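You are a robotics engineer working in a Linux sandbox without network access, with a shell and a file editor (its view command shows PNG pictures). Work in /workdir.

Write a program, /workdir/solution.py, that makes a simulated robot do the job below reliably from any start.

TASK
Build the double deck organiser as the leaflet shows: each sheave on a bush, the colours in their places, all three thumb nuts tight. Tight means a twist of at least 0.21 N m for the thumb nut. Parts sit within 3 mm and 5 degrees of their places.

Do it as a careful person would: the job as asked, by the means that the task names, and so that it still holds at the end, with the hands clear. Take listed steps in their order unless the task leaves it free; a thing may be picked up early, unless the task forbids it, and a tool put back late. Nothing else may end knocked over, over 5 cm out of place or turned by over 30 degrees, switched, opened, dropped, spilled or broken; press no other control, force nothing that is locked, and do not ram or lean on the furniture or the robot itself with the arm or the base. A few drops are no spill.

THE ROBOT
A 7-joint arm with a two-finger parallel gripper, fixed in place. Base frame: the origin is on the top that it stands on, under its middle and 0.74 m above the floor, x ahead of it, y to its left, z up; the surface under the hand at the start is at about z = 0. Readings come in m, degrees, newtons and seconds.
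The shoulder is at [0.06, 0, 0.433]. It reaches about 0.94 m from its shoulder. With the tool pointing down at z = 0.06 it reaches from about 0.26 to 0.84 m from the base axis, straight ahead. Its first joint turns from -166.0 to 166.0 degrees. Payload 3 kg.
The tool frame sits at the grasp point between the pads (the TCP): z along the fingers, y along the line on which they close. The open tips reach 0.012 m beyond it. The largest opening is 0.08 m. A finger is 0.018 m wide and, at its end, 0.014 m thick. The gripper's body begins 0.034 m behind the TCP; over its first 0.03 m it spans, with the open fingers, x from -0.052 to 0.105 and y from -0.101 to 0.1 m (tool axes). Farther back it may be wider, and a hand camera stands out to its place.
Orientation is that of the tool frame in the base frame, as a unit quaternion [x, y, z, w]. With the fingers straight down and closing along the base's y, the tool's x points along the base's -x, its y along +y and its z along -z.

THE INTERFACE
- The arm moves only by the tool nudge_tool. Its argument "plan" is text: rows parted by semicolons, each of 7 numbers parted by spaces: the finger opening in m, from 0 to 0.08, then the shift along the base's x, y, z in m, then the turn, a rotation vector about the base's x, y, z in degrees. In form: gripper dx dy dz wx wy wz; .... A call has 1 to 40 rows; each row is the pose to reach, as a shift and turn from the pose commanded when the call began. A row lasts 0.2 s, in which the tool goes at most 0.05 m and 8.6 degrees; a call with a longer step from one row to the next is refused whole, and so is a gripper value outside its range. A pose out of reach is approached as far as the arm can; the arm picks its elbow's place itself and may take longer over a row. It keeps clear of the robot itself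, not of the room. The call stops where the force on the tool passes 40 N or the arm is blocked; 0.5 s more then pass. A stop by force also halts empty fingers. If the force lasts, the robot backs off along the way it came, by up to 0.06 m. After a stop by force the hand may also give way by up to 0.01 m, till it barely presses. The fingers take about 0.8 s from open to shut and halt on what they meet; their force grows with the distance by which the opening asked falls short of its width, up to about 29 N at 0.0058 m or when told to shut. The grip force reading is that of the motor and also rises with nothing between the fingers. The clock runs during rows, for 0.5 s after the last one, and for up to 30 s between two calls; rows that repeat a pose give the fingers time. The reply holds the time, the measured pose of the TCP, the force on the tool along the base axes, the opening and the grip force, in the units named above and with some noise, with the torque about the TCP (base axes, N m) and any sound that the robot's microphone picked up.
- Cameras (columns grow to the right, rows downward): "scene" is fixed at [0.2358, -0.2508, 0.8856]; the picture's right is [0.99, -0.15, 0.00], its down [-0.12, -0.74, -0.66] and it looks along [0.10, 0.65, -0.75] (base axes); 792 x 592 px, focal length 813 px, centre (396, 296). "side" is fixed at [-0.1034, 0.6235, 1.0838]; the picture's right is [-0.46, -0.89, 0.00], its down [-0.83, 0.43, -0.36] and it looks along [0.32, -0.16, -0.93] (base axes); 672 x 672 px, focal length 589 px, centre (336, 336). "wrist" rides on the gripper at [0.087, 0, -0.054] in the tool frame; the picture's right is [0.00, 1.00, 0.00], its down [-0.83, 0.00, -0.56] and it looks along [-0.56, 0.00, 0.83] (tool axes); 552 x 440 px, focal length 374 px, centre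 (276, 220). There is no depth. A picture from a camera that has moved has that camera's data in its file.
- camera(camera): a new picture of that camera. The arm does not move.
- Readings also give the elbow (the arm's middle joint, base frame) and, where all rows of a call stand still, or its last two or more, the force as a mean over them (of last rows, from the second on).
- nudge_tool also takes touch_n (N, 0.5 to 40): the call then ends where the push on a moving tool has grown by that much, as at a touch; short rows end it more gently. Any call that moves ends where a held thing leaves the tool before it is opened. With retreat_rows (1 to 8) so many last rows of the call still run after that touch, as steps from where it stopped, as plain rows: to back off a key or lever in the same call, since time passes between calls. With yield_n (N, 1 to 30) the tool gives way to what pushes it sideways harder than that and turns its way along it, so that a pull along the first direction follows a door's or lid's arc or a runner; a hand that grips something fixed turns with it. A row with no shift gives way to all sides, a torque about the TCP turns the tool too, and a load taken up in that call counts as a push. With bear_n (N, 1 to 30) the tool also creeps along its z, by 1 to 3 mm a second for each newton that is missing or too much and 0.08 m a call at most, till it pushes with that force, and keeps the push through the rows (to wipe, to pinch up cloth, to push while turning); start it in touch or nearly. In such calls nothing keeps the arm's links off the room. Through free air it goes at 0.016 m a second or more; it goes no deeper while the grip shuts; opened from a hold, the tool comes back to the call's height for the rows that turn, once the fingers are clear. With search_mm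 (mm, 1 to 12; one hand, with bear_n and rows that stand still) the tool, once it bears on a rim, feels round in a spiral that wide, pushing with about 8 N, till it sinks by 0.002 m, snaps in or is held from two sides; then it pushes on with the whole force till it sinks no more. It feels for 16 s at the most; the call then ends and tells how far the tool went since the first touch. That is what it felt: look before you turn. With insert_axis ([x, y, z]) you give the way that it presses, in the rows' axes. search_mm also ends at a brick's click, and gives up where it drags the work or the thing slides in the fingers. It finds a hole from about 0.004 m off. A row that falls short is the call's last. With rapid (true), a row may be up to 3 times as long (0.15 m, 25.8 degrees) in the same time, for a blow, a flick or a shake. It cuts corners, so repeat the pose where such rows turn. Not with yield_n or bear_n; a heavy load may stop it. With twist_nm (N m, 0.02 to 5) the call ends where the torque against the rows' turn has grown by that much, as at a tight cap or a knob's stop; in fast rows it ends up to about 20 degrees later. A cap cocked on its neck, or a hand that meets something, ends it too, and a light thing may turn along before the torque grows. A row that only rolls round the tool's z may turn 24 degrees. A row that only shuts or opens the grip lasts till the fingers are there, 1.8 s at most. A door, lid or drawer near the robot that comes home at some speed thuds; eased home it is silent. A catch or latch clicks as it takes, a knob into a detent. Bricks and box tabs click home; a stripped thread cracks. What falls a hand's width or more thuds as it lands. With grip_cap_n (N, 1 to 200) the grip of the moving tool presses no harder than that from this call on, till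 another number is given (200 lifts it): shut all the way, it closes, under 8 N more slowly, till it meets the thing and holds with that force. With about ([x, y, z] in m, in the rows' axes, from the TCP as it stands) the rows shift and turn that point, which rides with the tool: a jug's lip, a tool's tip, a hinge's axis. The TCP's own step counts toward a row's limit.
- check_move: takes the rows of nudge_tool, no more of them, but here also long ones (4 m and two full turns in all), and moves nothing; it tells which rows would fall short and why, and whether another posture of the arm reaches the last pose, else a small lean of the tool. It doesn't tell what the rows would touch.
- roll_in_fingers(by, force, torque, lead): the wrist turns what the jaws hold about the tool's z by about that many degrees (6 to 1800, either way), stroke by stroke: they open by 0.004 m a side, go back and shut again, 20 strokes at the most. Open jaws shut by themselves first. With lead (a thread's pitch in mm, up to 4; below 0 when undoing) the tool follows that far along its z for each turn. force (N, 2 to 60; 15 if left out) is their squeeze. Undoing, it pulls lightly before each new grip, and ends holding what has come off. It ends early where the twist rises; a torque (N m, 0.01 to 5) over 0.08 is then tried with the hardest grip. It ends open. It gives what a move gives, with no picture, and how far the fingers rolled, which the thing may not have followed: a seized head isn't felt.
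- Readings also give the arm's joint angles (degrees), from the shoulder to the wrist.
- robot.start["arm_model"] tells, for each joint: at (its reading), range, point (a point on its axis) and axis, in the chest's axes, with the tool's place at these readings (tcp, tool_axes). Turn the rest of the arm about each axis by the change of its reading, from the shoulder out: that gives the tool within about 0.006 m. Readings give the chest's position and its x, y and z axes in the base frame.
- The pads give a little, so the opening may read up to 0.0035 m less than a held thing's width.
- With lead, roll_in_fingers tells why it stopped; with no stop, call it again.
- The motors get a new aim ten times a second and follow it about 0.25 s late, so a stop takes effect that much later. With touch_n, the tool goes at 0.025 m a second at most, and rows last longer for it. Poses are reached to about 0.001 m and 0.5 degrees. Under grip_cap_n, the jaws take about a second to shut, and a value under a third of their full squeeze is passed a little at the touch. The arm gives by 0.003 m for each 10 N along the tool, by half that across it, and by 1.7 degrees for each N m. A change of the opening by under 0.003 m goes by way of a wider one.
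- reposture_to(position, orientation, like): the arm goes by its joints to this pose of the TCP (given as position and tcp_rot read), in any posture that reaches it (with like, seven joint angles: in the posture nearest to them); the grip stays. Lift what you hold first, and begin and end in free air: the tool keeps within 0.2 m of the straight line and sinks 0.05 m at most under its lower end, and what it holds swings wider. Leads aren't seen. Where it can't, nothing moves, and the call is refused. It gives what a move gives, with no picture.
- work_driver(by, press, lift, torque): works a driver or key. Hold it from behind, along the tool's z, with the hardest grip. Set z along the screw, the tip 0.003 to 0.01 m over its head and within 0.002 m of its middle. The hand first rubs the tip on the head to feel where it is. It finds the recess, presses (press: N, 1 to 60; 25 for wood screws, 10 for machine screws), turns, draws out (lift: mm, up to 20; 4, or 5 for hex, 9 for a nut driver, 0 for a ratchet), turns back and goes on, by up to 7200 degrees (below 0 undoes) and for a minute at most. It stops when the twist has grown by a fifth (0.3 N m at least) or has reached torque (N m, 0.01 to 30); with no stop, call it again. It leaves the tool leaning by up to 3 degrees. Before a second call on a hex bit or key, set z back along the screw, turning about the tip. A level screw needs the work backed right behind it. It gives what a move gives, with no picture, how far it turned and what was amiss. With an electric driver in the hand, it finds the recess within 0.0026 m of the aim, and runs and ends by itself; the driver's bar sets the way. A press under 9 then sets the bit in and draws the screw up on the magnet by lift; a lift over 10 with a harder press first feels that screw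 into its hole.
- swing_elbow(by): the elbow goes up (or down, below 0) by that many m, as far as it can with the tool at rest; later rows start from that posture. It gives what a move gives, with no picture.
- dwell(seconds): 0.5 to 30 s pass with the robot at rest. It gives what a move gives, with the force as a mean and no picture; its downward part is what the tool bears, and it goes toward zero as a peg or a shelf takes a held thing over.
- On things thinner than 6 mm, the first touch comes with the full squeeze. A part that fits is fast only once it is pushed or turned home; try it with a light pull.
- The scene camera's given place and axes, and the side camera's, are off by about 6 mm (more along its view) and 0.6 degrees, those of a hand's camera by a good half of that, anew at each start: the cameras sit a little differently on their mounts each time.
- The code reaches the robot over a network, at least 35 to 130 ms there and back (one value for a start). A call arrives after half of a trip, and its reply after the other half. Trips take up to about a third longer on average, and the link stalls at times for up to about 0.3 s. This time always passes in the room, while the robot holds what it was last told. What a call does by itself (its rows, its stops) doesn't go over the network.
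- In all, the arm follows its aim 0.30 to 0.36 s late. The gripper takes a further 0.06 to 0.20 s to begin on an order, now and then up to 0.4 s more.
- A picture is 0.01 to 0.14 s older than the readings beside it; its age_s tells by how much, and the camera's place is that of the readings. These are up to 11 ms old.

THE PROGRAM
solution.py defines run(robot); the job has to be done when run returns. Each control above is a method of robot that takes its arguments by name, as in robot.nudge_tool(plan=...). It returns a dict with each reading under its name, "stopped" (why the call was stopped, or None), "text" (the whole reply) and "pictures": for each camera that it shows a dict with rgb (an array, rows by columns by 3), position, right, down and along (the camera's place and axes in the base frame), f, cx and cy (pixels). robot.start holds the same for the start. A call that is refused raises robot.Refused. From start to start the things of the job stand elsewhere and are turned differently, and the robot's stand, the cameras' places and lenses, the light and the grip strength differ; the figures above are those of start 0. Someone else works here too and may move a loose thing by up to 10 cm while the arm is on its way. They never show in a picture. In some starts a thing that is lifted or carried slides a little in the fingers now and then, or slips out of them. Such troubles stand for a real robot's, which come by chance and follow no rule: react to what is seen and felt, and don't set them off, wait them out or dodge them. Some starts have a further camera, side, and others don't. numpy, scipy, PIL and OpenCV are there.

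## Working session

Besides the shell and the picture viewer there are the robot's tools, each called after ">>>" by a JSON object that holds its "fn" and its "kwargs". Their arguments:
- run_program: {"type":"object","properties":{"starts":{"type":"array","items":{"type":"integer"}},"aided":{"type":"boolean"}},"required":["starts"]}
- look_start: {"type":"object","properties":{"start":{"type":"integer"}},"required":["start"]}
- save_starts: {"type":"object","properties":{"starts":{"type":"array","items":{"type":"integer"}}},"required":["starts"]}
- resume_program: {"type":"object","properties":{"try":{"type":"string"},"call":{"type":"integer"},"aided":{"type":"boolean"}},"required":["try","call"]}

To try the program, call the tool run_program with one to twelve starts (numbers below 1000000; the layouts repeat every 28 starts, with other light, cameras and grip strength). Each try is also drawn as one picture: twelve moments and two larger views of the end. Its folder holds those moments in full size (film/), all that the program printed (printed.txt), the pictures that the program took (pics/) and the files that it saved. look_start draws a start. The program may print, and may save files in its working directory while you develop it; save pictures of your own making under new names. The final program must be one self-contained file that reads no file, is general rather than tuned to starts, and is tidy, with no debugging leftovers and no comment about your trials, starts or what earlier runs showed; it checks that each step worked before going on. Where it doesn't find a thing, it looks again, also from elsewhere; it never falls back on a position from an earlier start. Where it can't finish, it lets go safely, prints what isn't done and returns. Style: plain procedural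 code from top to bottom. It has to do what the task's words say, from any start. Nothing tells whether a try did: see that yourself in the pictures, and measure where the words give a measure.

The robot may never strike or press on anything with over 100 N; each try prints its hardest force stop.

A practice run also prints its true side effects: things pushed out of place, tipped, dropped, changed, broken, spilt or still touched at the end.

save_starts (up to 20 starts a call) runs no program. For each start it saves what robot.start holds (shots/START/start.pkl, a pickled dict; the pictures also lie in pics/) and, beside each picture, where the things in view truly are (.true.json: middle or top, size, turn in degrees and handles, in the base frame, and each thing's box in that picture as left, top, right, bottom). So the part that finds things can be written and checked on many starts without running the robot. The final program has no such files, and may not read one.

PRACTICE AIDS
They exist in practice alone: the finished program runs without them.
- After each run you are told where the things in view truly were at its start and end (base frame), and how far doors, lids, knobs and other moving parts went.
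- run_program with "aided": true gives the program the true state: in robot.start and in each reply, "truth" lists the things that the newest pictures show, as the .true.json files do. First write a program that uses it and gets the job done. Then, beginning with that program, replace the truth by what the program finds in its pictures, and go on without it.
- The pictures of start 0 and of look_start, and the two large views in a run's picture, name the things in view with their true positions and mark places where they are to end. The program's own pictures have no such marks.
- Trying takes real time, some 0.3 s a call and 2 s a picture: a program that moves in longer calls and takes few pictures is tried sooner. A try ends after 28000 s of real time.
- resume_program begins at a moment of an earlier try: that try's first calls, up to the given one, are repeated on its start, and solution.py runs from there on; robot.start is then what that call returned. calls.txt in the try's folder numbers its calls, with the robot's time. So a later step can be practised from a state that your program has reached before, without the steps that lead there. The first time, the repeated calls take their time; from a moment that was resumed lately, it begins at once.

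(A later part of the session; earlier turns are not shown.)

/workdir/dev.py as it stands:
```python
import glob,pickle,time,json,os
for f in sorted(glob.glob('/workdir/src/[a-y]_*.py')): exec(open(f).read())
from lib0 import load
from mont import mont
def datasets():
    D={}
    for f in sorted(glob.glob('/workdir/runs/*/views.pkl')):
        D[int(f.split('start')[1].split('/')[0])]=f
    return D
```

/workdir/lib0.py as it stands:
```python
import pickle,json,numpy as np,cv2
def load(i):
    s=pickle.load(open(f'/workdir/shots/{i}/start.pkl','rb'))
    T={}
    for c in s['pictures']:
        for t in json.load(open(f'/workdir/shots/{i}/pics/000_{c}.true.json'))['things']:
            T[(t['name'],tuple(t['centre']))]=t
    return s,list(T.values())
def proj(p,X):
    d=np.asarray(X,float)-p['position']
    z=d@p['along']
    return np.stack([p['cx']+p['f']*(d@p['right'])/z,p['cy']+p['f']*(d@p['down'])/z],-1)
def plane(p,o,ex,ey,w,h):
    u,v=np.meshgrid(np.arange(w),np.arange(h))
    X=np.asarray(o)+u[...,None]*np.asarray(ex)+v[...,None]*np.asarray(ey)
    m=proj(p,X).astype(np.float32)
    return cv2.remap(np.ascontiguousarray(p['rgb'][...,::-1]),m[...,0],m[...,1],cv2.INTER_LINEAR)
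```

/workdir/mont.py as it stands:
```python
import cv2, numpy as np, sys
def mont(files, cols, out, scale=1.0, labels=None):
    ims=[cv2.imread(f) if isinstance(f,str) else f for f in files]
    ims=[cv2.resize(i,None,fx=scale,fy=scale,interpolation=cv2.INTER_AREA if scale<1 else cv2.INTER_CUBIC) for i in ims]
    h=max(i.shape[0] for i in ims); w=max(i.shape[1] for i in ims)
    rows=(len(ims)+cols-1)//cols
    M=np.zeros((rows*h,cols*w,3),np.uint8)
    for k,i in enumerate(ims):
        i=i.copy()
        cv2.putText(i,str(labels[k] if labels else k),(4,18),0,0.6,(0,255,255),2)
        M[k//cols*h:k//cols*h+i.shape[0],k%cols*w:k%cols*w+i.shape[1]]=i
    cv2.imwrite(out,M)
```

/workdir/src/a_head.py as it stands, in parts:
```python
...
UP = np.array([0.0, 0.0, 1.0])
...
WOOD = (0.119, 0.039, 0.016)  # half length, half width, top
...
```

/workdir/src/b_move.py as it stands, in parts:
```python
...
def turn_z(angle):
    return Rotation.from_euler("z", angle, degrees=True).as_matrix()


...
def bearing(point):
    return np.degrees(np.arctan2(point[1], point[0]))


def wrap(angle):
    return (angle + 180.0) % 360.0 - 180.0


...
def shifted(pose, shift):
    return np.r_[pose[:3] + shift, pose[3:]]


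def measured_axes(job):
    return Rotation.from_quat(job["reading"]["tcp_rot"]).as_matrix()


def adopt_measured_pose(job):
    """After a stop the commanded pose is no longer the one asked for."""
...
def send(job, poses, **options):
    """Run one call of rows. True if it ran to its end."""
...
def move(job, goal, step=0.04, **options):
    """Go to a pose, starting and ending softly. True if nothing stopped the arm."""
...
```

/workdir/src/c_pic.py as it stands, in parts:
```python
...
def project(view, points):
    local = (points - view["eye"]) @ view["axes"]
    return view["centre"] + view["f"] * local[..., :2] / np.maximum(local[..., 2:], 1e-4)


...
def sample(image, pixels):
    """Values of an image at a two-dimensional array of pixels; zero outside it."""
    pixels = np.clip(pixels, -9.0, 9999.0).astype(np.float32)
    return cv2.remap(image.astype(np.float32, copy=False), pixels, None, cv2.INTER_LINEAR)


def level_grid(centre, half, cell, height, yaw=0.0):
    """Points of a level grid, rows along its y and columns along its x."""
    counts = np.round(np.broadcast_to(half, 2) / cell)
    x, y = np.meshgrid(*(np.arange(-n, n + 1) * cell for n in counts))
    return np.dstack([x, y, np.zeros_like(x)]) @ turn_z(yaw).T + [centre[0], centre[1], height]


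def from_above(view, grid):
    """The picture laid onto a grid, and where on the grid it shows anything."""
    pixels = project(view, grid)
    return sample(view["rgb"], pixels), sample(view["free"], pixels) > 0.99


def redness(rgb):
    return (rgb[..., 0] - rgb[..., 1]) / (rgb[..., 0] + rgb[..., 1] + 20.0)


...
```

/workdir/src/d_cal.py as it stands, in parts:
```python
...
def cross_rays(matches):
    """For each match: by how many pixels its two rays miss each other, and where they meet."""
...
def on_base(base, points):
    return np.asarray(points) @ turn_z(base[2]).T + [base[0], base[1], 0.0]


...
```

View /workdir/v/a.png

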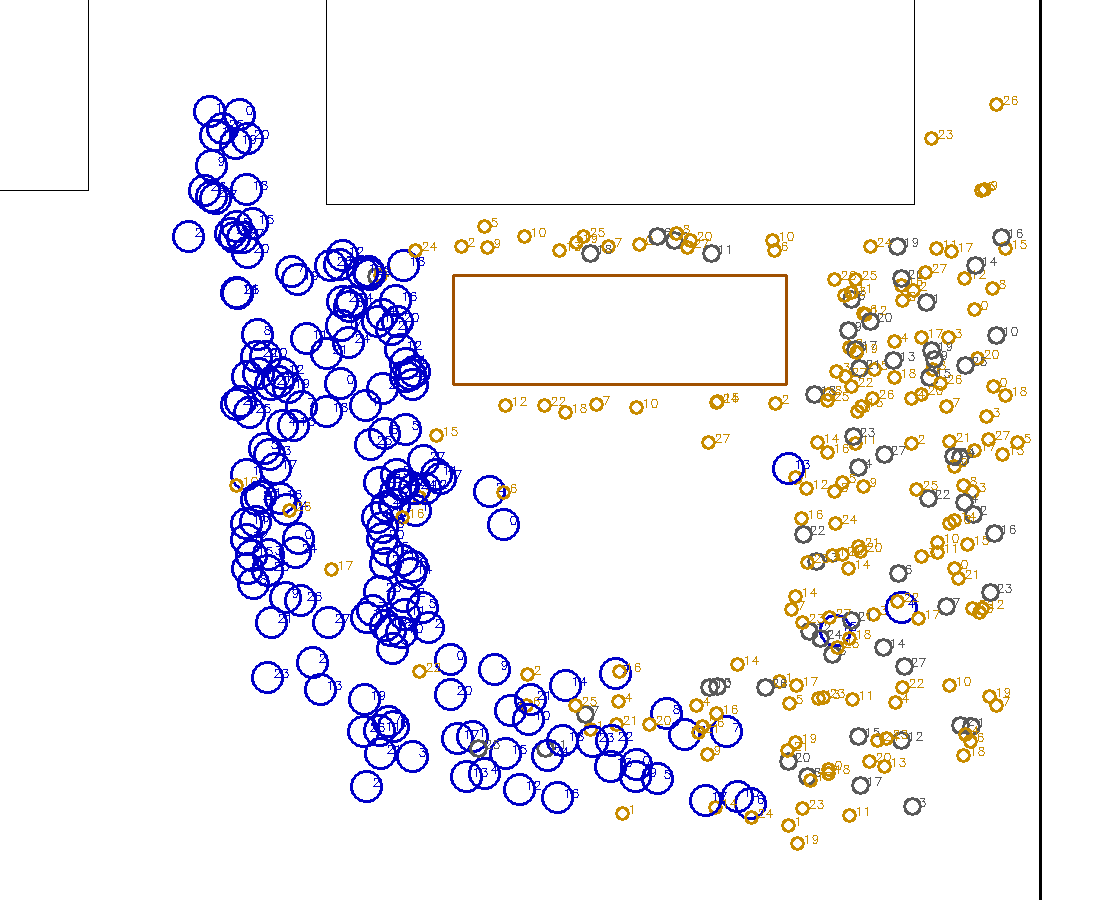

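```bash
cd /workdir; cat > src/z_probe.py <<'E'


def run(robot):
    job = {"robot": robot, "reading": robot.start, "opening": 0.03, "mount": np.zeros(6)}
    adopt_measured_pose(job)
    def probe(p, d, tag, far=0.14):
        p = np.array(p, float); d = np.array(d, float)
        move(job, p)
        move(job, shifted(p, d * far), touch_n=3)
        q = job["pose"].copy()
        move(job, shifted(q, -d * 0.004))
        move(job, shifted(q, d * 0.006), step=0.001, touch_n=2)
        q = job["pose"].copy()
        send(job, np.array([shifted(q, d * 0.002)] * 4)); r = job["reading"]
        F = np.array(r["mean force"] if "mean force" in r else r["force"]); T = np.array(r["ft_torque"])
        c = measured_axes(job).T @ np.cross(F, T) / (F @ F)
        print(tag, p[3:], np.round(q[:3], 4).tolist(), np.round(F, 0).tolist(), np.round(c, 3).tolist())
        move(job, p)
    for yaw, tilt in ((90, 0), (90, -15), (90, -25), (90, -45), (80, -20), (100, -20), (70, 0), (110, 0), (0, 0), (180, 0), (262, 0)):
        probe([0.15, 0.60, 0.13, yaw, tilt], [0, 1, 0], "wall")
    move(job, np.array([0.17, 0.60, 0.13, 90, -15]))
    probe([0.17, 0.64, 0.045, 90, -15], [0, 1, 0], "wall low")
    move(job, np.array([0.17, 0.60, 0.25, 90, 0]))
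    for x, y in ((0.52, 0.425), (0.56, 0.425), (0.52, 0.58)):
        move(job, np.array([0.45, y, 0.28, 0, -20]))
        job["opening"] = 0.0
        probe([x, y, 0.24, 0, -20], [0, 0, -1], "leaf", 0.2)
E
cat src/a_head.py src/b_move.py src/z_probe.py > solution.py
```

```text
(no output)
```

>>> {"fn": "run_program", "kwargs": {"starts": [1], "aided": true}}

```text
start 1: the program ran to its end; ended at 231 s after 97 calls; force stops 1, the hardest at 40 N; side effects: none; picture: runs/014_start1/film.png
truly, at the start (base frame, m): axle bush middle [0.03, 0.427, 0.008], turned -16.0 degrees; red sheave middle [0.085, 0.32, 0.007], turned 130.0 degrees; axle bush middle [0.124, 0.539, 0.008], turned -1.0 degrees; white sheave middle [0.246, 0.279, 0.007], turned 9.0 degrees; axle bush middle [0.414, 0.254, 0.008], turned 2.0 degrees; green sheave middle [0.17, 0.244, 0.007], turned -68.0 degrees; middle plate middle [0.188, 0.425, 0.017], turned -90.0 degrees; axle bush middle [0.021, 0.545, 0.008], turned -73.0 degrees; yellow sheave middle [0.272, 0.158, 0.007], turned -90.0 degrees; axle bush middle [0.09, 0.404, 0.008], turned -51.0 degrees; blue sheave middle [0.321, 0.243, 0.007], turned 14.0 degrees; axle bush middle [0.27, 0.55, 0.008], turned 123.0 degrees; black sheave middle [0.531, 0.132, 0.007], turned 81.0 degrees; cover plate middle [0.262, 0.425, 0.017], turned -90.0 degrees; thumb nut middle [0.395, 0.644, 0.008], turned -132.0 degrees; thumb nut middle [0.092, 0.676, 0.008], turned 96.0 degrees
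truly, at the end (base frame, m): axle bush middle [0.03, 0.427, 0.008], turned -16.0 degrees; red sheave middle [0.085, 0.32, 0.007], turned 130.0 degrees; axle bush middle [0.124, 0.539, 0.008], turned -1.0 degrees; white sheave middle [0.246, 0.279, 0.007], turned 9.0 degrees; axle bush middle [0.414, 0.254, 0.008], turned 2.0 degrees; green sheave middle [0.17, 0.244, 0.007], turned -68.0 degrees; middle plate middle [0.188, 0.425, 0.017], turned -90.0 degrees; axle bush middle [0.021, 0.545, 0.008], turned -73.0 degrees; yellow sheave middle [0.272, 0.158, 0.007], turned -90.0 degrees; axle bush middle [0.09, 0.404, 0.008], turned -51.0 degrees; blue sheave middle [0.321, 0.243, 0.007], turned 14.0 degrees; axle bush middle [0.27, 0.55, 0.008], turned 123.0 degrees; black sheave middle [0.531, 0.132, 0.007], turned 81.0 degrees; cover plate middle [0.262, 0.425, 0.017], turned -90.0 degrees; thumb nut middle [0.395, 0.644, 0.008], turned -132.0 degrees; thumb nut middle [0.092, 0.676, 0.008], turned 96.0 degrees
wall [90.  0.] [0.1497, 0.6981, 0.1297] [-1.0, -5.0, 0.0] [0.0, -0.002, -0.037]
wall [ 90. -15.] [0.1498, 0.7115, 0.1294] [1.0, -7.0, 1.0] [-0.024, 0.007, -0.062]
wall [ 90. -25.] [0.1505, 0.722, 0.1301] [-2.0, -5.0, 0.0] [-0.035, -0.008, -0.065]
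wall [ 90. -45.] [0.1493, 0.735, 0.1301] [0.0, -8.0, 1.0] [-0.003, 0.007, -0.003]
wall [ 80. -20.] [0.15, 0.7147, 0.1298] [1.0, -6.0, 0.0] [-0.021, 0.007, -0.06]
wall [100. -20.] [0.1491, 0.7144, 0.1298] [-1.0, -7.0, 0.0] [-0.021, -0.007, -0.058]
wall [70.  0.] [0.1495, 0.6957, 0.1303] [-1.0, -7.0, 1.0] [-0.009, 0.007, -0.057]
wall [110.   0.] [0.1496, 0.6928, 0.1314] [-1.0, -4.0, -1.0] [0.036, -0.023, -0.101]
wall [0. 0.] [0.1513, 0.6462, 0.1294] [-1.0, -5.0, 1.0] [0.019, 0.019, -0.127]
wall [180.   0.] [0.1505, 0.6496, 0.13] [0.0, -10.0, 2.0] [-0.001, -0.008, -0.05]
wall [262.   0.] [0.1505, 0.6402, 0.1298] [-0.0, -5.0, -0.0] [-0.004, -0.004, -0.069]
wall low [ 90. -15.] [0.1705, 0.7115, 0.0446] [1.0, -5.0, 0.0] [-0.015, 0.013, -0.045]
leaf [  0. -20.] [0.5205, 0.4252, 0.1448] [-0.0, 0.0, 1.0] [-0.018, -0.03, -0.001]
leaf [  0. -20.] [0.56, 0.4253, 0.2115] [-0.0, 0.0, 2.0] [0.01, -0.003, -0.002]
leaf [  0. -20.] [0.5207, 0.5803, 0.1235] [-1.0, 1.0, 3.0] [-0.001, -0.006, -0.002]
```

```bash
cd /workdir; cut -c1-150 runs/014_start1/calls.txt | sed -n '66,97p'
```

```text
66 161.5 s nudge_tool
67 162.7 s nudge_tool
68 167.0 s nudge_tool
69 171.1 s nudge_tool
70 172.7 s nudge_tool
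71 176.7 s nudge_tool
72 177.9 s nudge_tool
73 179.8 s nudge_tool
74 181.3 s nudge_tool
75 182.9 s nudge_tool
76 185.2 s nudge_tool
77 189.8 s nudge_tool
78 191.3 s nudge_tool
79 196.3 s nudge_tool
80 197.4 s nudge_tool
81 199.1 s nudge_tool
82 200.7 s nudge_tool
83 202.2 s nudge_tool
84 203.8 s nudge_tool
85 205.5 s nudge_tool
86 207.8 s nudge_tool
87 208.9 s nudge_tool
88 210.9 s nudge_tool
89 212.4 s nudge_tool
90 213.6 s nudge_tool
91 215.9 s nudge_tool
92 217.5 s nudge_tool
93 223.0 s nudge_tool
94 224.1 s nudge_tool
95 228.1 s nudge_tool
96 229.7 s nudge_tool
97 231.4 s nudge_tool
```

View /workdir/runs/014_start1/film.png

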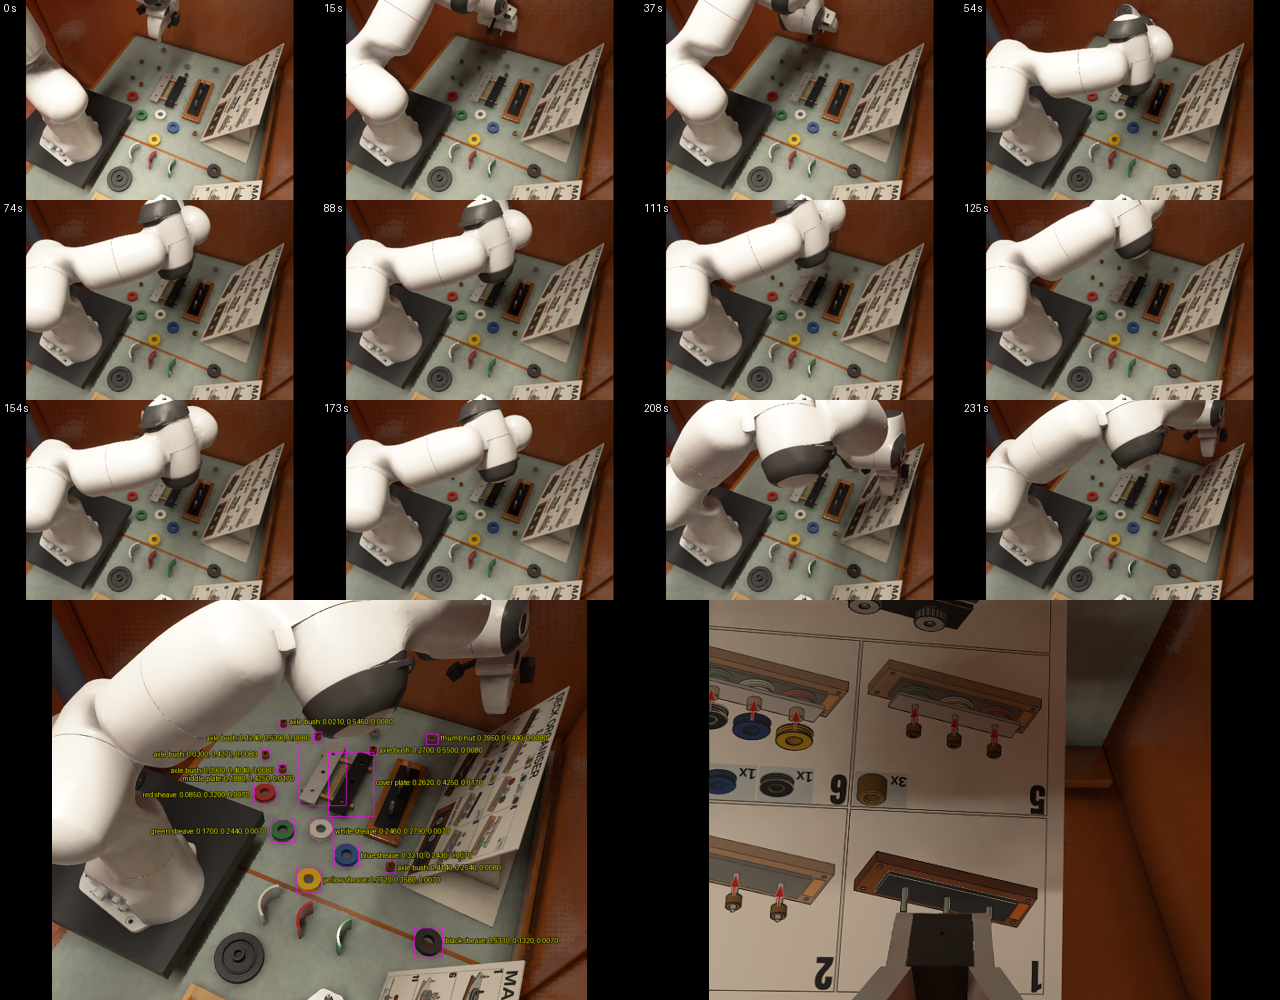

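```bash
cd /workdir
cat >> src/a_head.py <<'E'

RINGS = {"bush": (0.010, 0.0045, 0.015), "sheave": (0.025, 0.0105, 0.014),
         "nut": (0.014, 0.004, 0.015)}  # radius, bore radius, height
PLATE = (0.095, 0.020, 0.006)  # half length, half width, thickness
PLATE_HOLE = 0.005
RACK_TOP = 0.014
E
cat > src/e_parts.py <<'E'


# ---------------------------------------------------------------- finding the parts

def edge_field(views, grid):
    """Edges on a level grid, as doubled directions averaged over the views, and its colours."""
    cell = np.linalg.norm(grid[0, 1] - grid[0, 0])
    field, colour, count = np.zeros(grid.shape[:2], np.complex64), 0.0, 0.0
    for view in views:
        rgb, seen = from_above(view, grid)
        cells_per_pixel = (view["eye"][2] - grid[0, 0, 2]) / view["f"] / cell
        level = cv2.GaussianBlur(np.log(rgb + 25.0), (0, 0), 0.6 * max(cells_per_pixel, 1.0))
        dx, dy = (cv2.Sobel(level, -1, n, 1 - n, scale=max(cells_per_pixel, 1.0) / 8) for n in (1, 0))
        xx, yy, xy = (np.einsum("ijk,ijk->ij", a, b) for a, b in ((dx, dx), (dy, dy), (dx, dy)))
        seen = cv2.erode(seen.astype(np.uint8), np.ones((5, 5)))
        field += seen * (xx - yy + 2j * xy) / (xx + yy + 0.004)
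        colour, count = colour + rgb * seen[..., None], count + seen.astype(np.float32)
    count = np.maximum(count, 1.0)
    return field / count, colour / count[..., None]


def circle(radius, count=72):
    """Points and normals of a circle, as complex numbers."""
    normals = np.exp(2j * np.pi * np.arange(count) / count)
    return radius * normals, normals


def rectangle(half_length, half_width):
    along, across = np.linspace(-half_length, half_length, 48), np.linspace(-half_width, half_width, 24)
    points = np.r_[along + 1j * half_width, along - 1j * half_width, 1j * across + half_length, 1j * across - half_length]
    return points, np.r_[np.full(48, 1j), np.full(48, -1j), np.ones(24), -np.ones(24)]


def outline_score(field, cell, outline, yaw=0.0):
    """For each cell, how much of the outline, centred there, lies on edges that run its way."""
    turn = np.exp(1j * np.radians(yaw))
    points, normals = outline[0] * turn / cell, outline[1] * turn
    reach = int(abs(points).max()) + 2
    kernel = np.zeros((2 * reach + 1,) * 2, np.complex64)
    for right, down in ((0, 0), (0, 1), (1, 0), (1, 1)):
        x, y = np.floor(points.real) + right, np.floor(points.imag) + down
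        share = (1 - abs(points.real - x)) * (1 - abs(points.imag - y)) / len(points)
        np.add.at(kernel, (y.astype(int) + reach, x.astype(int) + reach), share * normals ** 2)
    return sum(cv2.filter2D(np.ascontiguousarray(part(field)), -1, np.ascontiguousarray(part(kernel)),
                            borderType=cv2.BORDER_CONSTANT) for part in (np.real, np.imag))


def peaks(score, spacing, least):
    """Rows and columns of the local maxima, best first."""
    rows, columns = np.nonzero((score == ndimage.maximum_filter(score, 2 * spacing + 1)) & (score > least))
    order = np.argsort(-score[rows, columns])
    return list(zip(rows[order], columns[order]))


def colour_at(colour, row, column, offsets):
    """Median colour at offsets, in cells, from a cell."""
    return np.median(sample(colour, np.dstack([column + offsets.real, row + offsets.imag]))[0], axis=0)


def sheave_colour(face, table):
    tone = face / table
    if tone.max() < 1.35 * tone.min():
        return "white" if tone.mean() > 1.0 else "black"
    hue = cv2.cvtColor((tone / tone.max()).astype(np.float32)[None, None], cv2.COLOR_RGB2HSV)[0, 0, 0]
    return min(HUES, key=lambda name: abs(wrap(hue - HUES[name])))


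def find_rings(views, centre, half, cell, height=0.0145):
    """Bushes, sheaves and nuts that lie flat with their tops at this height."""
    grid = level_grid(centre, half, cell, height)
    field, colour = edge_field(views, grid)
    found = []
    for kind, (radius, bore, thickness) in RINGS.items():
        rim, hole = (outline_score(field, cell, circle(r)).clip(0) for r in (radius - 0.0004, bore + 0.0002))
        score = np.sqrt(rim * hole)
        for row, column in peaks(score, int(radius / cell), 0.2):
            face = colour_at(colour, row, column, circle((radius + bore) / 2 / cell)[0]) + 1.0
            table = colour_at(colour, row, column, circle((radius + 0.012) / cell)[0]) + 1.0
            found.append({"kind": kind, "name": sheave_colour(face, table) + " sheave" if kind == "sheave" else kind,
                          "at": np.r_[grid[row, column, :2], height - 0.0145], "score": score[row, column],
                          "face": face, "table": table, "rh": (rim[row, column], hole[row, column])})
    return found
E
echo 'HUES = {"red": 0.0, "yellow": 45.0, "green": 135.0, "blue": 215.0}' >> src/a_head.py
cat > t.py <<'E'
exec(open('dev.py').read())
for s in datasets():
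    V,M,m,B=pickle.load(open(f'v/cal{s}.pkl','rb')); _,T=load(s)
    t=time.time(); F=find_rings(V[:10],on_base(B,[-.03,.1,0]),.45,.001); print('start',s,round(time.time()-t,1))
    tr={};fa=[]
    for f in sorted(F,key=lambda f:-f['score']):
        d=[np.linalg.norm(f['at'][:2]-t['centre'][:2]) if f['kind'] in t['name'] else 9 for t in T]; k=np.argmin(d)
        tone=f['face']/f['table']
        if d[k]<.004: tr.setdefault(f['kind'],[]).append(f"{f['score']:.2f}/{d[k]*1e3:.1f}"+(f"/{tone[0]/tone[2]:.1f},{tone[1]/tone[2]:.1f}" if f['kind']!='sheave' else '' if f['name']==T[k]['name'] else 'WRONG'+str(tone)))
        else:
            q=(f['at']-[B[0],B[1],0])@turn_z(B[2]); fa.append(f"{f['kind']}{f['score']:.2f}({q[0]:.2f},{-q[1]:.2f})")
    for k in tr: print('  ',k,*tr[k])
    print('   other',*fa[:9])
E
python t.py
```

```text
start 0 2.1
   sheave 0.91/1.0 0.91/1.0 0.87/1.0 0.83/1.0 0.82/1.1 0.72/1.1
   nut 0.83/0.1/1.0,1.0 0.60/1.5/1.4,1.0
   bush 0.82/1.1/3.0,2.0 0.82/1.1/2.5,1.8 0.78/1.1/3.4,2.1 0.77/2.3/3.7,2.2 0.74/2.1/3.5,2.2 0.74/2.1/3.9,2.3
   other nut0.74(0.08,-0.30) bush0.65(0.04,0.34) bush0.60(-0.46,-0.16) bush0.57(-0.40,-0.34) nut0.52(-0.40,-0.34) nut0.51(0.04,0.34) nut0.47(0.01,0.06) bush0.46(0.11,0.03) nut0.46(0.20,0.02)
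start 13 2.0
   sheave 0.93/0.4 0.91/0.4 0.84/1.2 0.79/0.4 0.76/0.7 0.75/0.4
   bush 0.87/0.4/2.2,1.7 0.85/0.4/2.6,1.8 0.85/0.4/2.6,1.8 0.83/0.4/2.9,1.9 0.82/1.2/2.9,1.9 0.80/0.4/2.8,1.8
   nut 0.73/0.4/1.1,1.0 0.70/0.4/1.2,1.0
   other nut0.84(0.08,-0.26) bush0.61(0.04,0.34) bush0.58(-0.46,-0.16) nut0.55(0.04,0.34) nut0.51(0.16,0.02) nut0.50(0.14,-0.26) nut0.49(0.23,-0.14) nut0.48(-0.46,-0.16) nut0.48(0.14,-0.32)
start 21 2.0
   sheave 0.94/1.2 0.91/0.9 0.87/0.9 0.82/0.9 0.76/0.9 0.76/0.9
   bush 0.87/0.3/2.1,1.6 0.87/0.9/1.9,1.5 0.85/0.3/2.7,1.8 0.83/0.9/2.6,1.8 0.80/0.3/3.0,1.9 0.80/1.7/3.1,2.0
   nut 0.74/0.9/1.2,1.0 0.69/0.3/1.2,1.0
   other nut0.69(0.16,0.03) nut0.53(-0.00,-0.28) nut0.52(0.12,-0.30) nut0.52(0.06,-0.29) nut0.51(0.17,-0.15) bush0.50(-0.00,0.34) nut0.50(0.23,-0.08) bush0.49(-0.25,-0.12) bush0.48(-0.47,-0.16)
start 15 2.0
   sheave 0.93/0.3 0.91/0.3 0.83/1.1 0.80/1.1 0.80/0.3 0.68/1.3
   bush 0.91/0.3/2.1,1.6 0.83/0.3/2.3,1.8 0.76/1.3/2.6,1.8 0.73/1.6/2.8,1.9 0.72/1.6/2.9,1.9 0.64/2.3/3.3,2.0
   nut 0.70/1.0/1.3,1.0 0.57/1.3/1.4,1.1
   other nut0.62(0.12,0.06) bush0.58(0.04,0.34) nut0.58(-0.13,-0.07) nut0.57(0.27,-0.09) nut0.56(0.17,-0.05) bush0.56(-0.46,-0.16) nut0.56(0.25,-0.15) nut0.55(0.07,-0.05) nut0.53(0.04,0.34)
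start 2 1.9
   sheave 0.94/0.2 0.89/0.9 0.86/0.9 0.85/0.9 0.73/1.4 0.63/1.9
   bush 0.89/1.2/1.6,1.5 0.87/0.2/2.0,1.6 0.84/1.4/2.6,1.8 0.84/0.2/2.8,1.9 0.84/0.9/2.2,1.7 0.82/0.2/2.5,1.8
   nut 0.72/1.1/1.3,1.0 0.71/0.2/1.2,1.0
   other nut0.81(0.07,-0.31) bush0.69(0.04,0.34) bush0.68(-0.46,-0.16) nut0.57(0.04,0.34) sheave0.54(-0.46,-0.16) nut0.53(-0.04,0.49) bush0.52(-0.05,0.49) nut0.52(-0.06,-0.25) nut0.51(-0.46,-0.16)
start 23 1.9
   sheave 0.95/0.4 0.92/0.4 0.89/0.4 0.85/0.4 0.75/0.4 0.73/1.3
   bush 0.86/0.9/2.6,1.7 0.85/0.4/2.7,1.8 0.82/0.4/2.7,1.8 0.82/0.4/2.8,1.9 0.81/1.8/3.2,2.0 0.77/1.4/4.2,2.3
   nut 0.77/0.4/1.2,1.0 0.73/0.4/1.4,1.0
   other nut0.71(0.26,-0.00) bush0.71(-0.01,0.34) bush0.60(-0.46,-0.16) nut0.57(-0.01,0.34) nut0.55(0.13,-0.17) nut0.54(0.14,-0.26) nut0.54(0.13,-0.21) sheave0.53(-0.47,-0.16) nut0.50(0.19,-0.29)
start 26 2.0
   sheave 0.91/0.6 0.91/0.6 0.88/0.6 0.83/1.6 0.82/0.6 0.74/0.6
   bush 0.89/0.6/1.9,1.5 0.83/0.6/2.2,1.7 0.81/2.0/2.7,1.8 0.77/2.0/3.0,2.0 0.74/2.0/3.0,2.0 0.57/1.3/4.3,2.4
   nut 0.74/0.6/1.1,1.0 0.65/1.3/1.4,1.1
   other nut0.59(0.27,-0.23) bush0.58(-0.46,-0.16) nut0.57(0.18,-0.05) bush0.56(0.04,0.34) nut0.54(0.23,-0.04) nut0.53(-0.24,-0.13) nut0.53(0.15,0.03) nut0.53(0.06,-0.28) nut0.49(0.04,0.34)
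start 9 2.0
   sheave 0.92/1.1 0.91/1.3 0.87/1.1 0.82/0.3 0.73/0.3WRONG[0.69068545 0.8832756  0.7226021 ] 0.69/0.3
   bush 0.87/0.3/2.1,1.6 0.87/0.3/2.1,1.7 0.86/0.3/2.6,1.8 0.84/0.3/2.5,1.7 0.83/0.3/3.0,2.0 0.74/2.1/4.1,2.4
   nut 0.71/0.3/1.2,1.0 0.66/0.7/1.3,1.0
   other bush0.63(-0.46,-0.16) nut0.62(0.26,-0.19) nut0.55(-0.05,0.47) sheave0.54(-0.46,-0.16) nut0.52(0.06,-0.30) bush0.51(-0.01,0.48) nut0.50(-0.46,-0.16) nut0.50(0.17,-0.11) nut0.49(0.24,-0.10)
```

```bash
cd /workdir; cat > src/f_room.py <<'E'


# ---------------------------------------------------------------- what stands in the way

def tint(rgb):
    """Colour without brightness."""
    level = np.log(np.asarray(rgb, np.float32) + 8.0)
    return np.stack([level[..., 1] - level[..., 0], level[..., 1] - level[..., 2]], axis=-1)


def table_tint(views, base):
    """The tint of the table, taken from round the base."""
    grid = level_grid(base, (0.2, 0.08), 0.004, 0.0, base[2])
    beside = (abs((grid - on_base(base, [0, 0, 0])) @ turn_z(base[2])) > np.add(WOOD, 0.015)).any(axis=2)
    pictures = [from_above(view, grid) for view in views]
    return np.median(np.concatenate([tint(rgb[seen & beside]) for rgb, seen in pictures]), axis=0)


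def table_mask(view, reference):
    """Pixels that show bare table: smooth and of the table's tint, in light or in shade."""
    rgb = cv2.GaussianBlur(view["rgb"].astype(np.float32), (0, 0), 1.2)
    level = np.log(rgb + 25.0)
    rough = np.sqrt(sum((cv2.Sobel(level, -1, n, 1 - n, scale=1 / 8) ** 2).sum(axis=2) for n in (0, 1)))
    smooth = (rough < 0.035) & view["free"]
    off = tint(rgb) - reference
    alike = smooth & (np.linalg.norm(off, axis=2) < 0.08)
    if alike.mean() < 0.03:
        return alike
    off -= np.median(off[alike], axis=0)
    shade = np.log(rgb[..., 1] + 8.0) - np.log(np.median(rgb[..., 1][alike]) + 8.0)
    warm = 0.05 + 0.22 * (-shade).clip(0, 0.7)
    alike = smooth & (off[..., 0] > -warm) & (off[..., 0] < 0.08) & (abs(off[..., 1]) < 0.09) & (shade > -0.9)
    return cv2.morphologyEx(alike.astype(np.uint8), cv2.MORPH_OPEN, np.ones((5, 5))) > 0
E
cat > t.py <<'E'
exec(open('dev.py').read())
o=[]
for s in (0,9,26,15):
    V,M,m,B=pickle.load(open(f'v/cal{s}.pkl','rb')); ref=table_tint(V,B); print(ref)
    for k in (1,2,4,9):
        v=V[k]; m=table_mask(v,ref); im=v['rgb'][...,::-1].copy(); im[m]=im[m]*0.6+np.array([100,40,0]); o.append(im)
mont(o,4,'v/a.png',0.75)
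E
python t.py
```

```text
[-0.03369665  0.10783577]
[-0.0637331   0.17655659]
[-0.02892208  0.14078808]
[-0.05835342  0.13609552]
```

View /workdir/v/a.png

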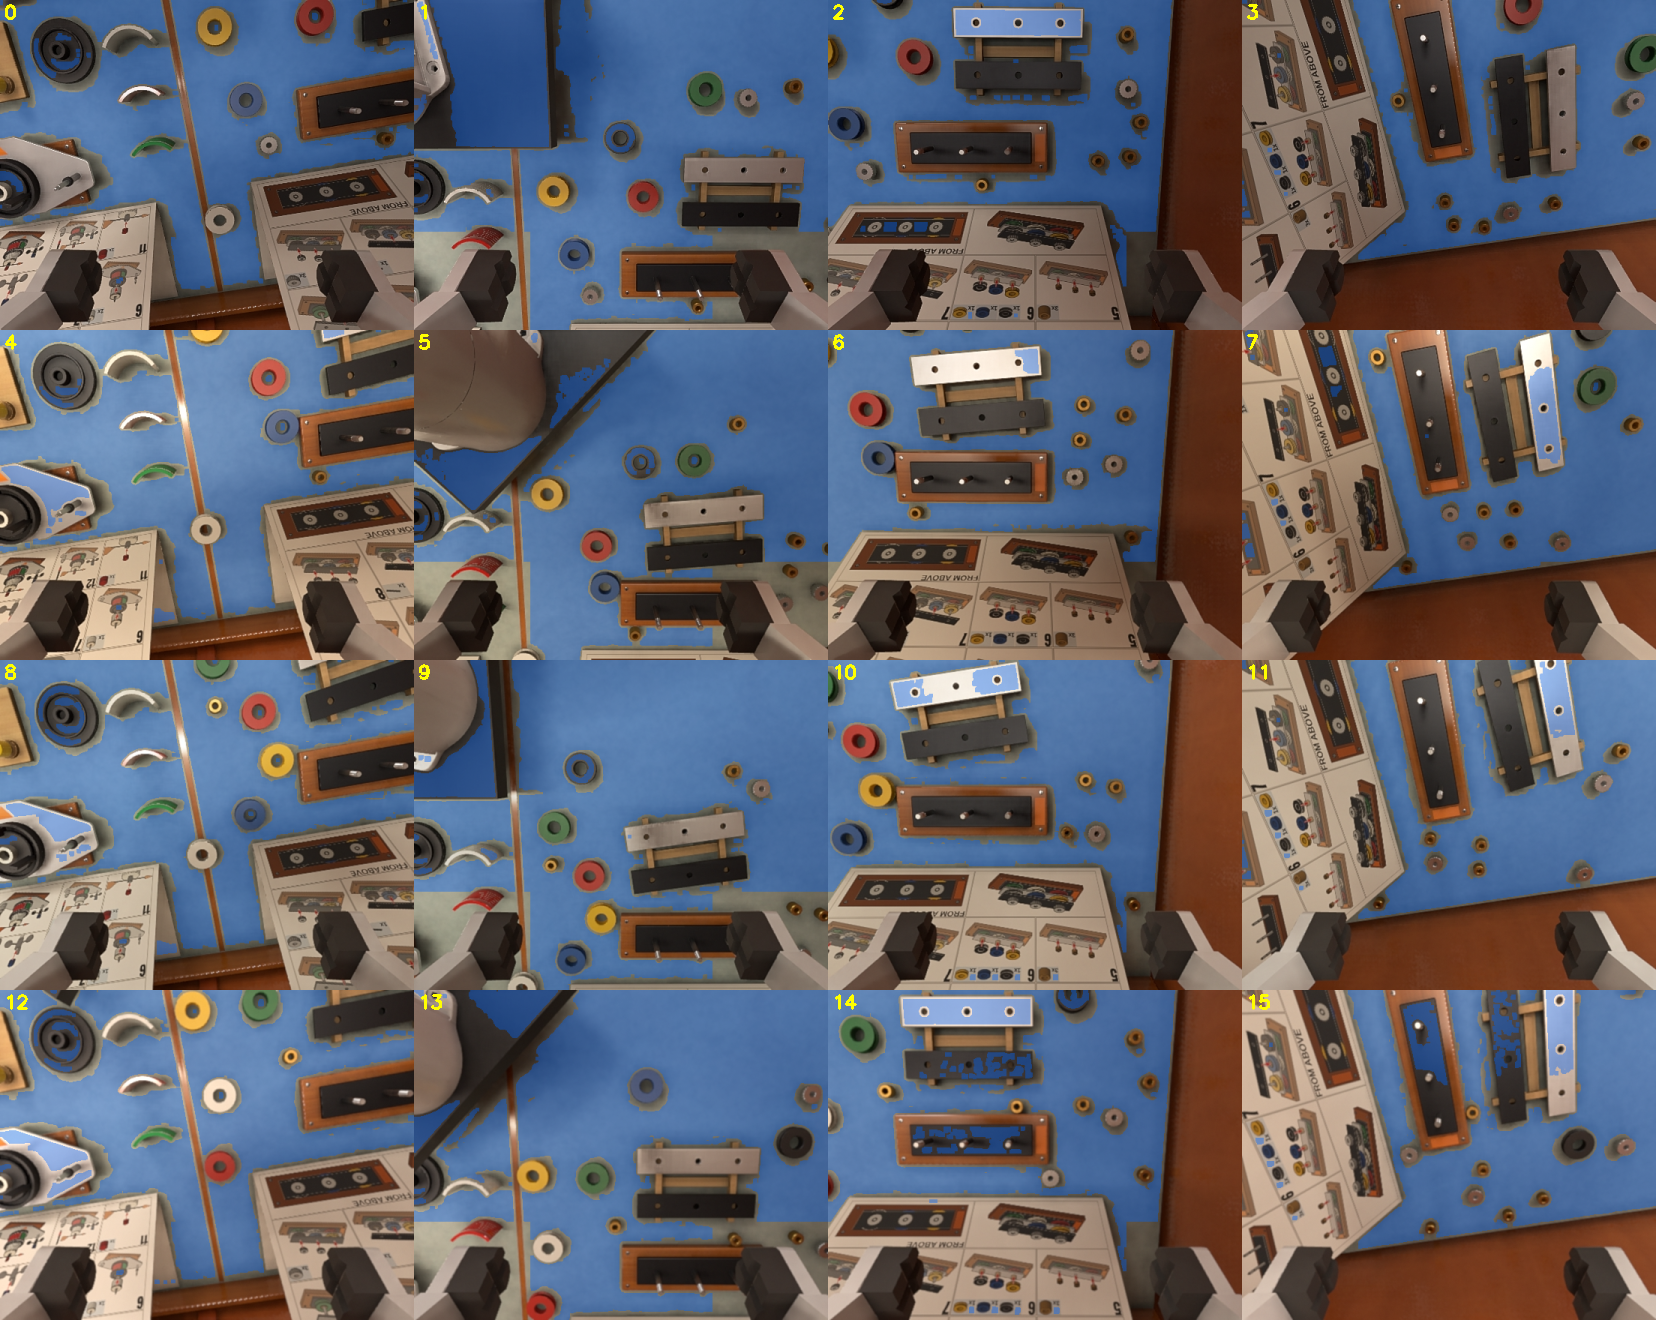

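```bash
cd /workdir; python - <<'E'
s=open('src/f_room.py').read()
a=s.index("    return cv2.morphologyEx(alike")
s=s[:a]+'''    alike = cv2.morphologyEx((alike & (shade < 0.7)).astype(np.uint8), cv2.MORPH_OPEN, np.ones((5, 5)))
    _, patches, sizes, _ = cv2.connectedComponentsWithStats(alike)
    return (alike > 0) & (sizes[patches, cv2.CC_STAT_AREA] > 2000)


def table_votes(views, points, boards=()):
    """How many views see bare table through each point, and how many see past it at all."""
    table, seen = np.zeros((2, *points.shape[:2]), np.float32)
    for view in views:
        pixels = project(view, points)
        visible = sample(view["free"], pixels) > 0.99
        for board in boards:
            eye, ends = ((p - board["foot"]) @ board["axes"] for p in (view["eye"], points))
            behind = ends[..., 2] < 0
            along = eye[0] + (ends[..., 0] - eye[0]) * eye[2] / np.where(behind, eye[2] - ends[..., 2], 1.0)
            visible &= ~(behind & (along > board["ends"][0] - 0.005) & (along < board["ends"][1] + 0.005))
        table += visible * sample(view["table"], pixels)
        seen += visible
    return table, seen


def find_boards(views, matches):
    """The leaning leaflets: printed planes, with axes along the foot, up the slope and off the face."""
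    misses, points = cross_rays(matches)
    points = points[(abs(misses) < 0.7) & (points[:, 2] > 0.02)]
    chance = np.random.default_rng(0)
    boards = []
    while len(points) > 25 and len(boards) < 3:
        trios = points[chance.integers(len(points), size=(3000, 3))]
        normals = np.cross(trios[:, 1] - trios[:, 0], trios[:, 2] - trios[:, 0])
        normals /= np.linalg.norm(normals, axis=1)[:, None] + 1e-12
        offsets = points[None] - trios[:, :1]
        on = (abs(np.einsum("ijk,ik->ij", offsets, normals)) < 0.003) & (np.linalg.norm(offsets, axis=2) < 0.25)
        on = on[(on.sum(axis=1) * (abs(abs(normals[:, 2]) - 0.5) < 0.25)).argmax()]
        if on.sum() < 25:
            break
        middle = np.median(points[on], axis=0)
        centroid = points[on].mean(axis=0)
        normal = np.linalg.svd(points[on] - centroid, full_matrices=False)[2][2]
        normal *= np.sign(normal[2])
        along = np.cross(UP, normal) / np.hypot(*normal[:2])
        slope = np.cross(normal, along)
        foot = centroid + along * ((middle - centroid) @ along) - slope * centroid[2] / slope[2]
        steps = np.arange(-0.6, 0.6001, 0.002)
        strip = foot + steps[:, None] * along + np.arange(0.02, 0.11, 0.005)[:, None, None] * slope
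        table, seen = table_votes(views, strip)
        beside = steps[table.sum(axis=0) > 0.3 * seen.sum(axis=0) - 0.1]
        ends = beside[beside < 0].max(initial=-0.6) + 0.003, beside[beside > 0].min(initial=0.6) - 0.003
        board = {"foot": foot, "axes": np.column_stack([along, slope, normal]), "ends": ends}
        if 0.25 < normal[2] < 0.75 and ends[1] - ends[0] > 0.1:
            boards.append(board)
        local = (points - foot) @ board["axes"]
        points = points[~on & ~((abs(local[:, 2]) < 0.03) & (local[:, 0] > ends[0]) & (local[:, 0] < ends[1]))]
    return boards


def find_walls(views, grid, bare):
    """Long straight edges of the table with wood beyond them, as (point, outward normal)."""
    wood = sum(seen * np.where(redness(rgb) > 0.15, 1.0, -1.0) for rgb, seen in (from_above(v, grid) for v in views)) > 0
    wide = cv2.morphologyEx(wood.astype(np.uint8), cv2.MORPH_OPEN, np.ones((25, 25)))
    rim = (wide > cv2.erode(wide, np.ones((3, 3)))) & (cv2.dilate(bare.astype(np.uint8), np.ones((9, 9))) > 0)
    points, table = grid[rim][:, :2], grid[bare][::20, :2]
    chance = np.random.default_rng(0)
    walls = []
    for _ in range(4):
        if len(points) < 80:
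            break
        pairs = points[chance.integers(len(points), size=(300, 2))]
        pairs = pairs[np.linalg.norm(pairs[:, 0] - pairs[:, 1], axis=1) > 0.01]
        normals = (pairs[:, 1] - pairs[:, 0])[:, ::-1] * [1, -1]
        normals /= np.linalg.norm(normals, axis=1)[:, None]
        on = abs(np.einsum("ijk,ik->ij", points[None] - pairs[:, :1], normals)) < 0.003
        on = on[on.sum(axis=1).argmax()]
        point = points[on].mean(axis=0)
        normal = np.linalg.svd(points[on] - point, full_matrices=False)[2][-1]
        normal *= np.sign(normal @ point)
        if on.sum() >= 80 and np.mean((table - point) @ normal > 0.01) < 0.01:
            walls.append((point, normal))
        points = points[~on]
    return walls


def board_heights(board, grid):
    """Height of a leaflet over each cell; -1 beside it."""
    offsets = grid - board["foot"]
    along, normal = offsets @ board["axes"][:, 0], board["axes"][:, 2]
    height = -(offsets @ normal) / normal[2]
    inside = (along > board["ends"][0]) & (along < board["ends"][1]) & (height > 0)
    return np.where(inside, np.minimum(height, BOARD_TOP), -1.0)


def map_room(views, matches, base):
    """The table as a grid, with the leaflets, the walls and the height of whatever else is on it."""
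    reference = table_tint(views, base)
    for view in views:
        view["table"] = table_mask(view, reference)
    grid = level_grid(base, 0.66, CELL, 0.0)
    boards = find_boards(views, matches)
    table, seen = table_votes(views, grid, boards)
    bare = table > 0.3 * seen
    walls = find_walls(views, grid, bare)
    fixed = np.full(bare.shape, -1.0, np.float32)
    for board in boards:
        fixed = np.maximum(fixed, board_heights(board, grid), dtype=np.float32)
    (x0, x1), (y0, y1), top = STAND
    fixed[(grid[..., 0] > x0) & (grid[..., 0] < x1) & (grid[..., 1] > y0) & (grid[..., 1] < y1)] = top
    beyond = np.max([np.full(bare.shape, -1.0)] + [(grid[..., :2] - p) @ n for p, n in walls], axis=0)
    open_table = (fixed < 0) & (beyond < 0)
    margin = cv2.erode(open_table.astype(np.uint8), np.ones((11, 11))) > 0
    covered = ~bare & (seen > 1) & margin
    levels = np.arange(0.004, 0.125, 0.004)
    things = np.full(bare.shape, -1.0, np.float32)
    tops = []
    for feet in np.array_split(grid[covered], 1 + np.count_nonzero(covered) // 20000):
        table, seen = table_votes(views, feet[:, None] + levels[:, None] * UP, boards)
        tops.append(0.004 * np.cumprod(table <= 0.2 * seen, axis=1).sum(axis=1))
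    things[covered] = np.concatenate(tops)
    return {"grid": grid, "fixed": fixed, "beyond": beyond, "things": things, "open": open_table,
            "tint": reference, "boards": boards, "walls": walls}
'''
open('src/f_room.py','w').write(s)
E
cat >> src/a_head.py <<'E'
CELL = 0.002
BOARD_TOP = 0.29
STAND = ((-0.20, 0.14), (-0.13, 0.20), 0.10)
E
cat > t.py <<'E'
exec(open('dev.py').read())
o=[]
for s in datasets():
    V,M,m,B=pickle.load(open(f'v/cal{s}.pkl','rb')); t=time.time()
    R=map_room(V,M,B); Q=turn_z(B[2]); O=np.r_[B[:2],0]
    print(s,round(time.time()-t,1),[(round(float((p-O[:2])@n),4),round(wrap(bearing(n)-B[2]),1)) for p,n in R['walls']])
    for b in R['boards']:
        print('    ',[np.round(((b['foot']+e*b['axes'][:,0]-O)@Q)[:2]*[1,-1],3).tolist() for e in b['ends']],round(np.degrees(np.arcsin(b['axes'][2,2])),1))
    H=np.maximum(R['fixed'],R['things']); H[R['beyond']>0]=.3
    im=cv2.applyColorMap((H.clip(0,.15)/.15*255).astype(np.uint8),cv2.COLORMAP_TURBO); im[H<0]=255
    o.append(cv2.warpAffine(im,cv2.getRotationMatrix2D((330,330),B[2],1),(661,661))[180:580,50:520])
    pickle.dump(R,open(f'v/room{s}.pkl','wb'))
mont(o,4,'v/a.png',0.95,list(datasets()))
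E
python t.py
```

```text
0 4.9 [(0.312, np.float64(-0.1))]
     [[0.212, 0.095], [-0.212, 0.094]] 29.8
13 4.6 [(0.3133, np.float64(-0.0)), (0.4887, np.float64(89.4))]
     [[0.211, 0.094], [-0.211, 0.094]] 30.1
     [[-0.354, 0.101], [-0.74, 0.104]] 31.8
21 4.7 [(0.3133, np.float64(-0.1))]
     [[0.149, 0.084], [-0.274, 0.099]] 30.1
15 5.3 [(0.3138, np.float64(-0.1))]
     [[0.211, 0.093], [-0.211, 0.095]] 30.1
     [[-0.354, 0.099], [-0.696, 0.117]] 31.0
2 5.0 [(0.3125, np.float64(-0.0))]
     [[0.211, 0.094], [-0.211, 0.095]] 29.9
23 5.0 [(0.313, np.float64(0.1))]
     [[0.175, 0.092], [-0.249, 0.098]] 29.9
26 4.6 [(0.3133, np.float64(0.0)), (0.4894, np.float64(89.7))]
     [[0.212, 0.095], [-0.212, 0.094]] 29.9
9 4.8 [(0.313, np.float64(0.0))]
     [[0.233, 0.092], [-0.189, 0.089]] 30.1
```

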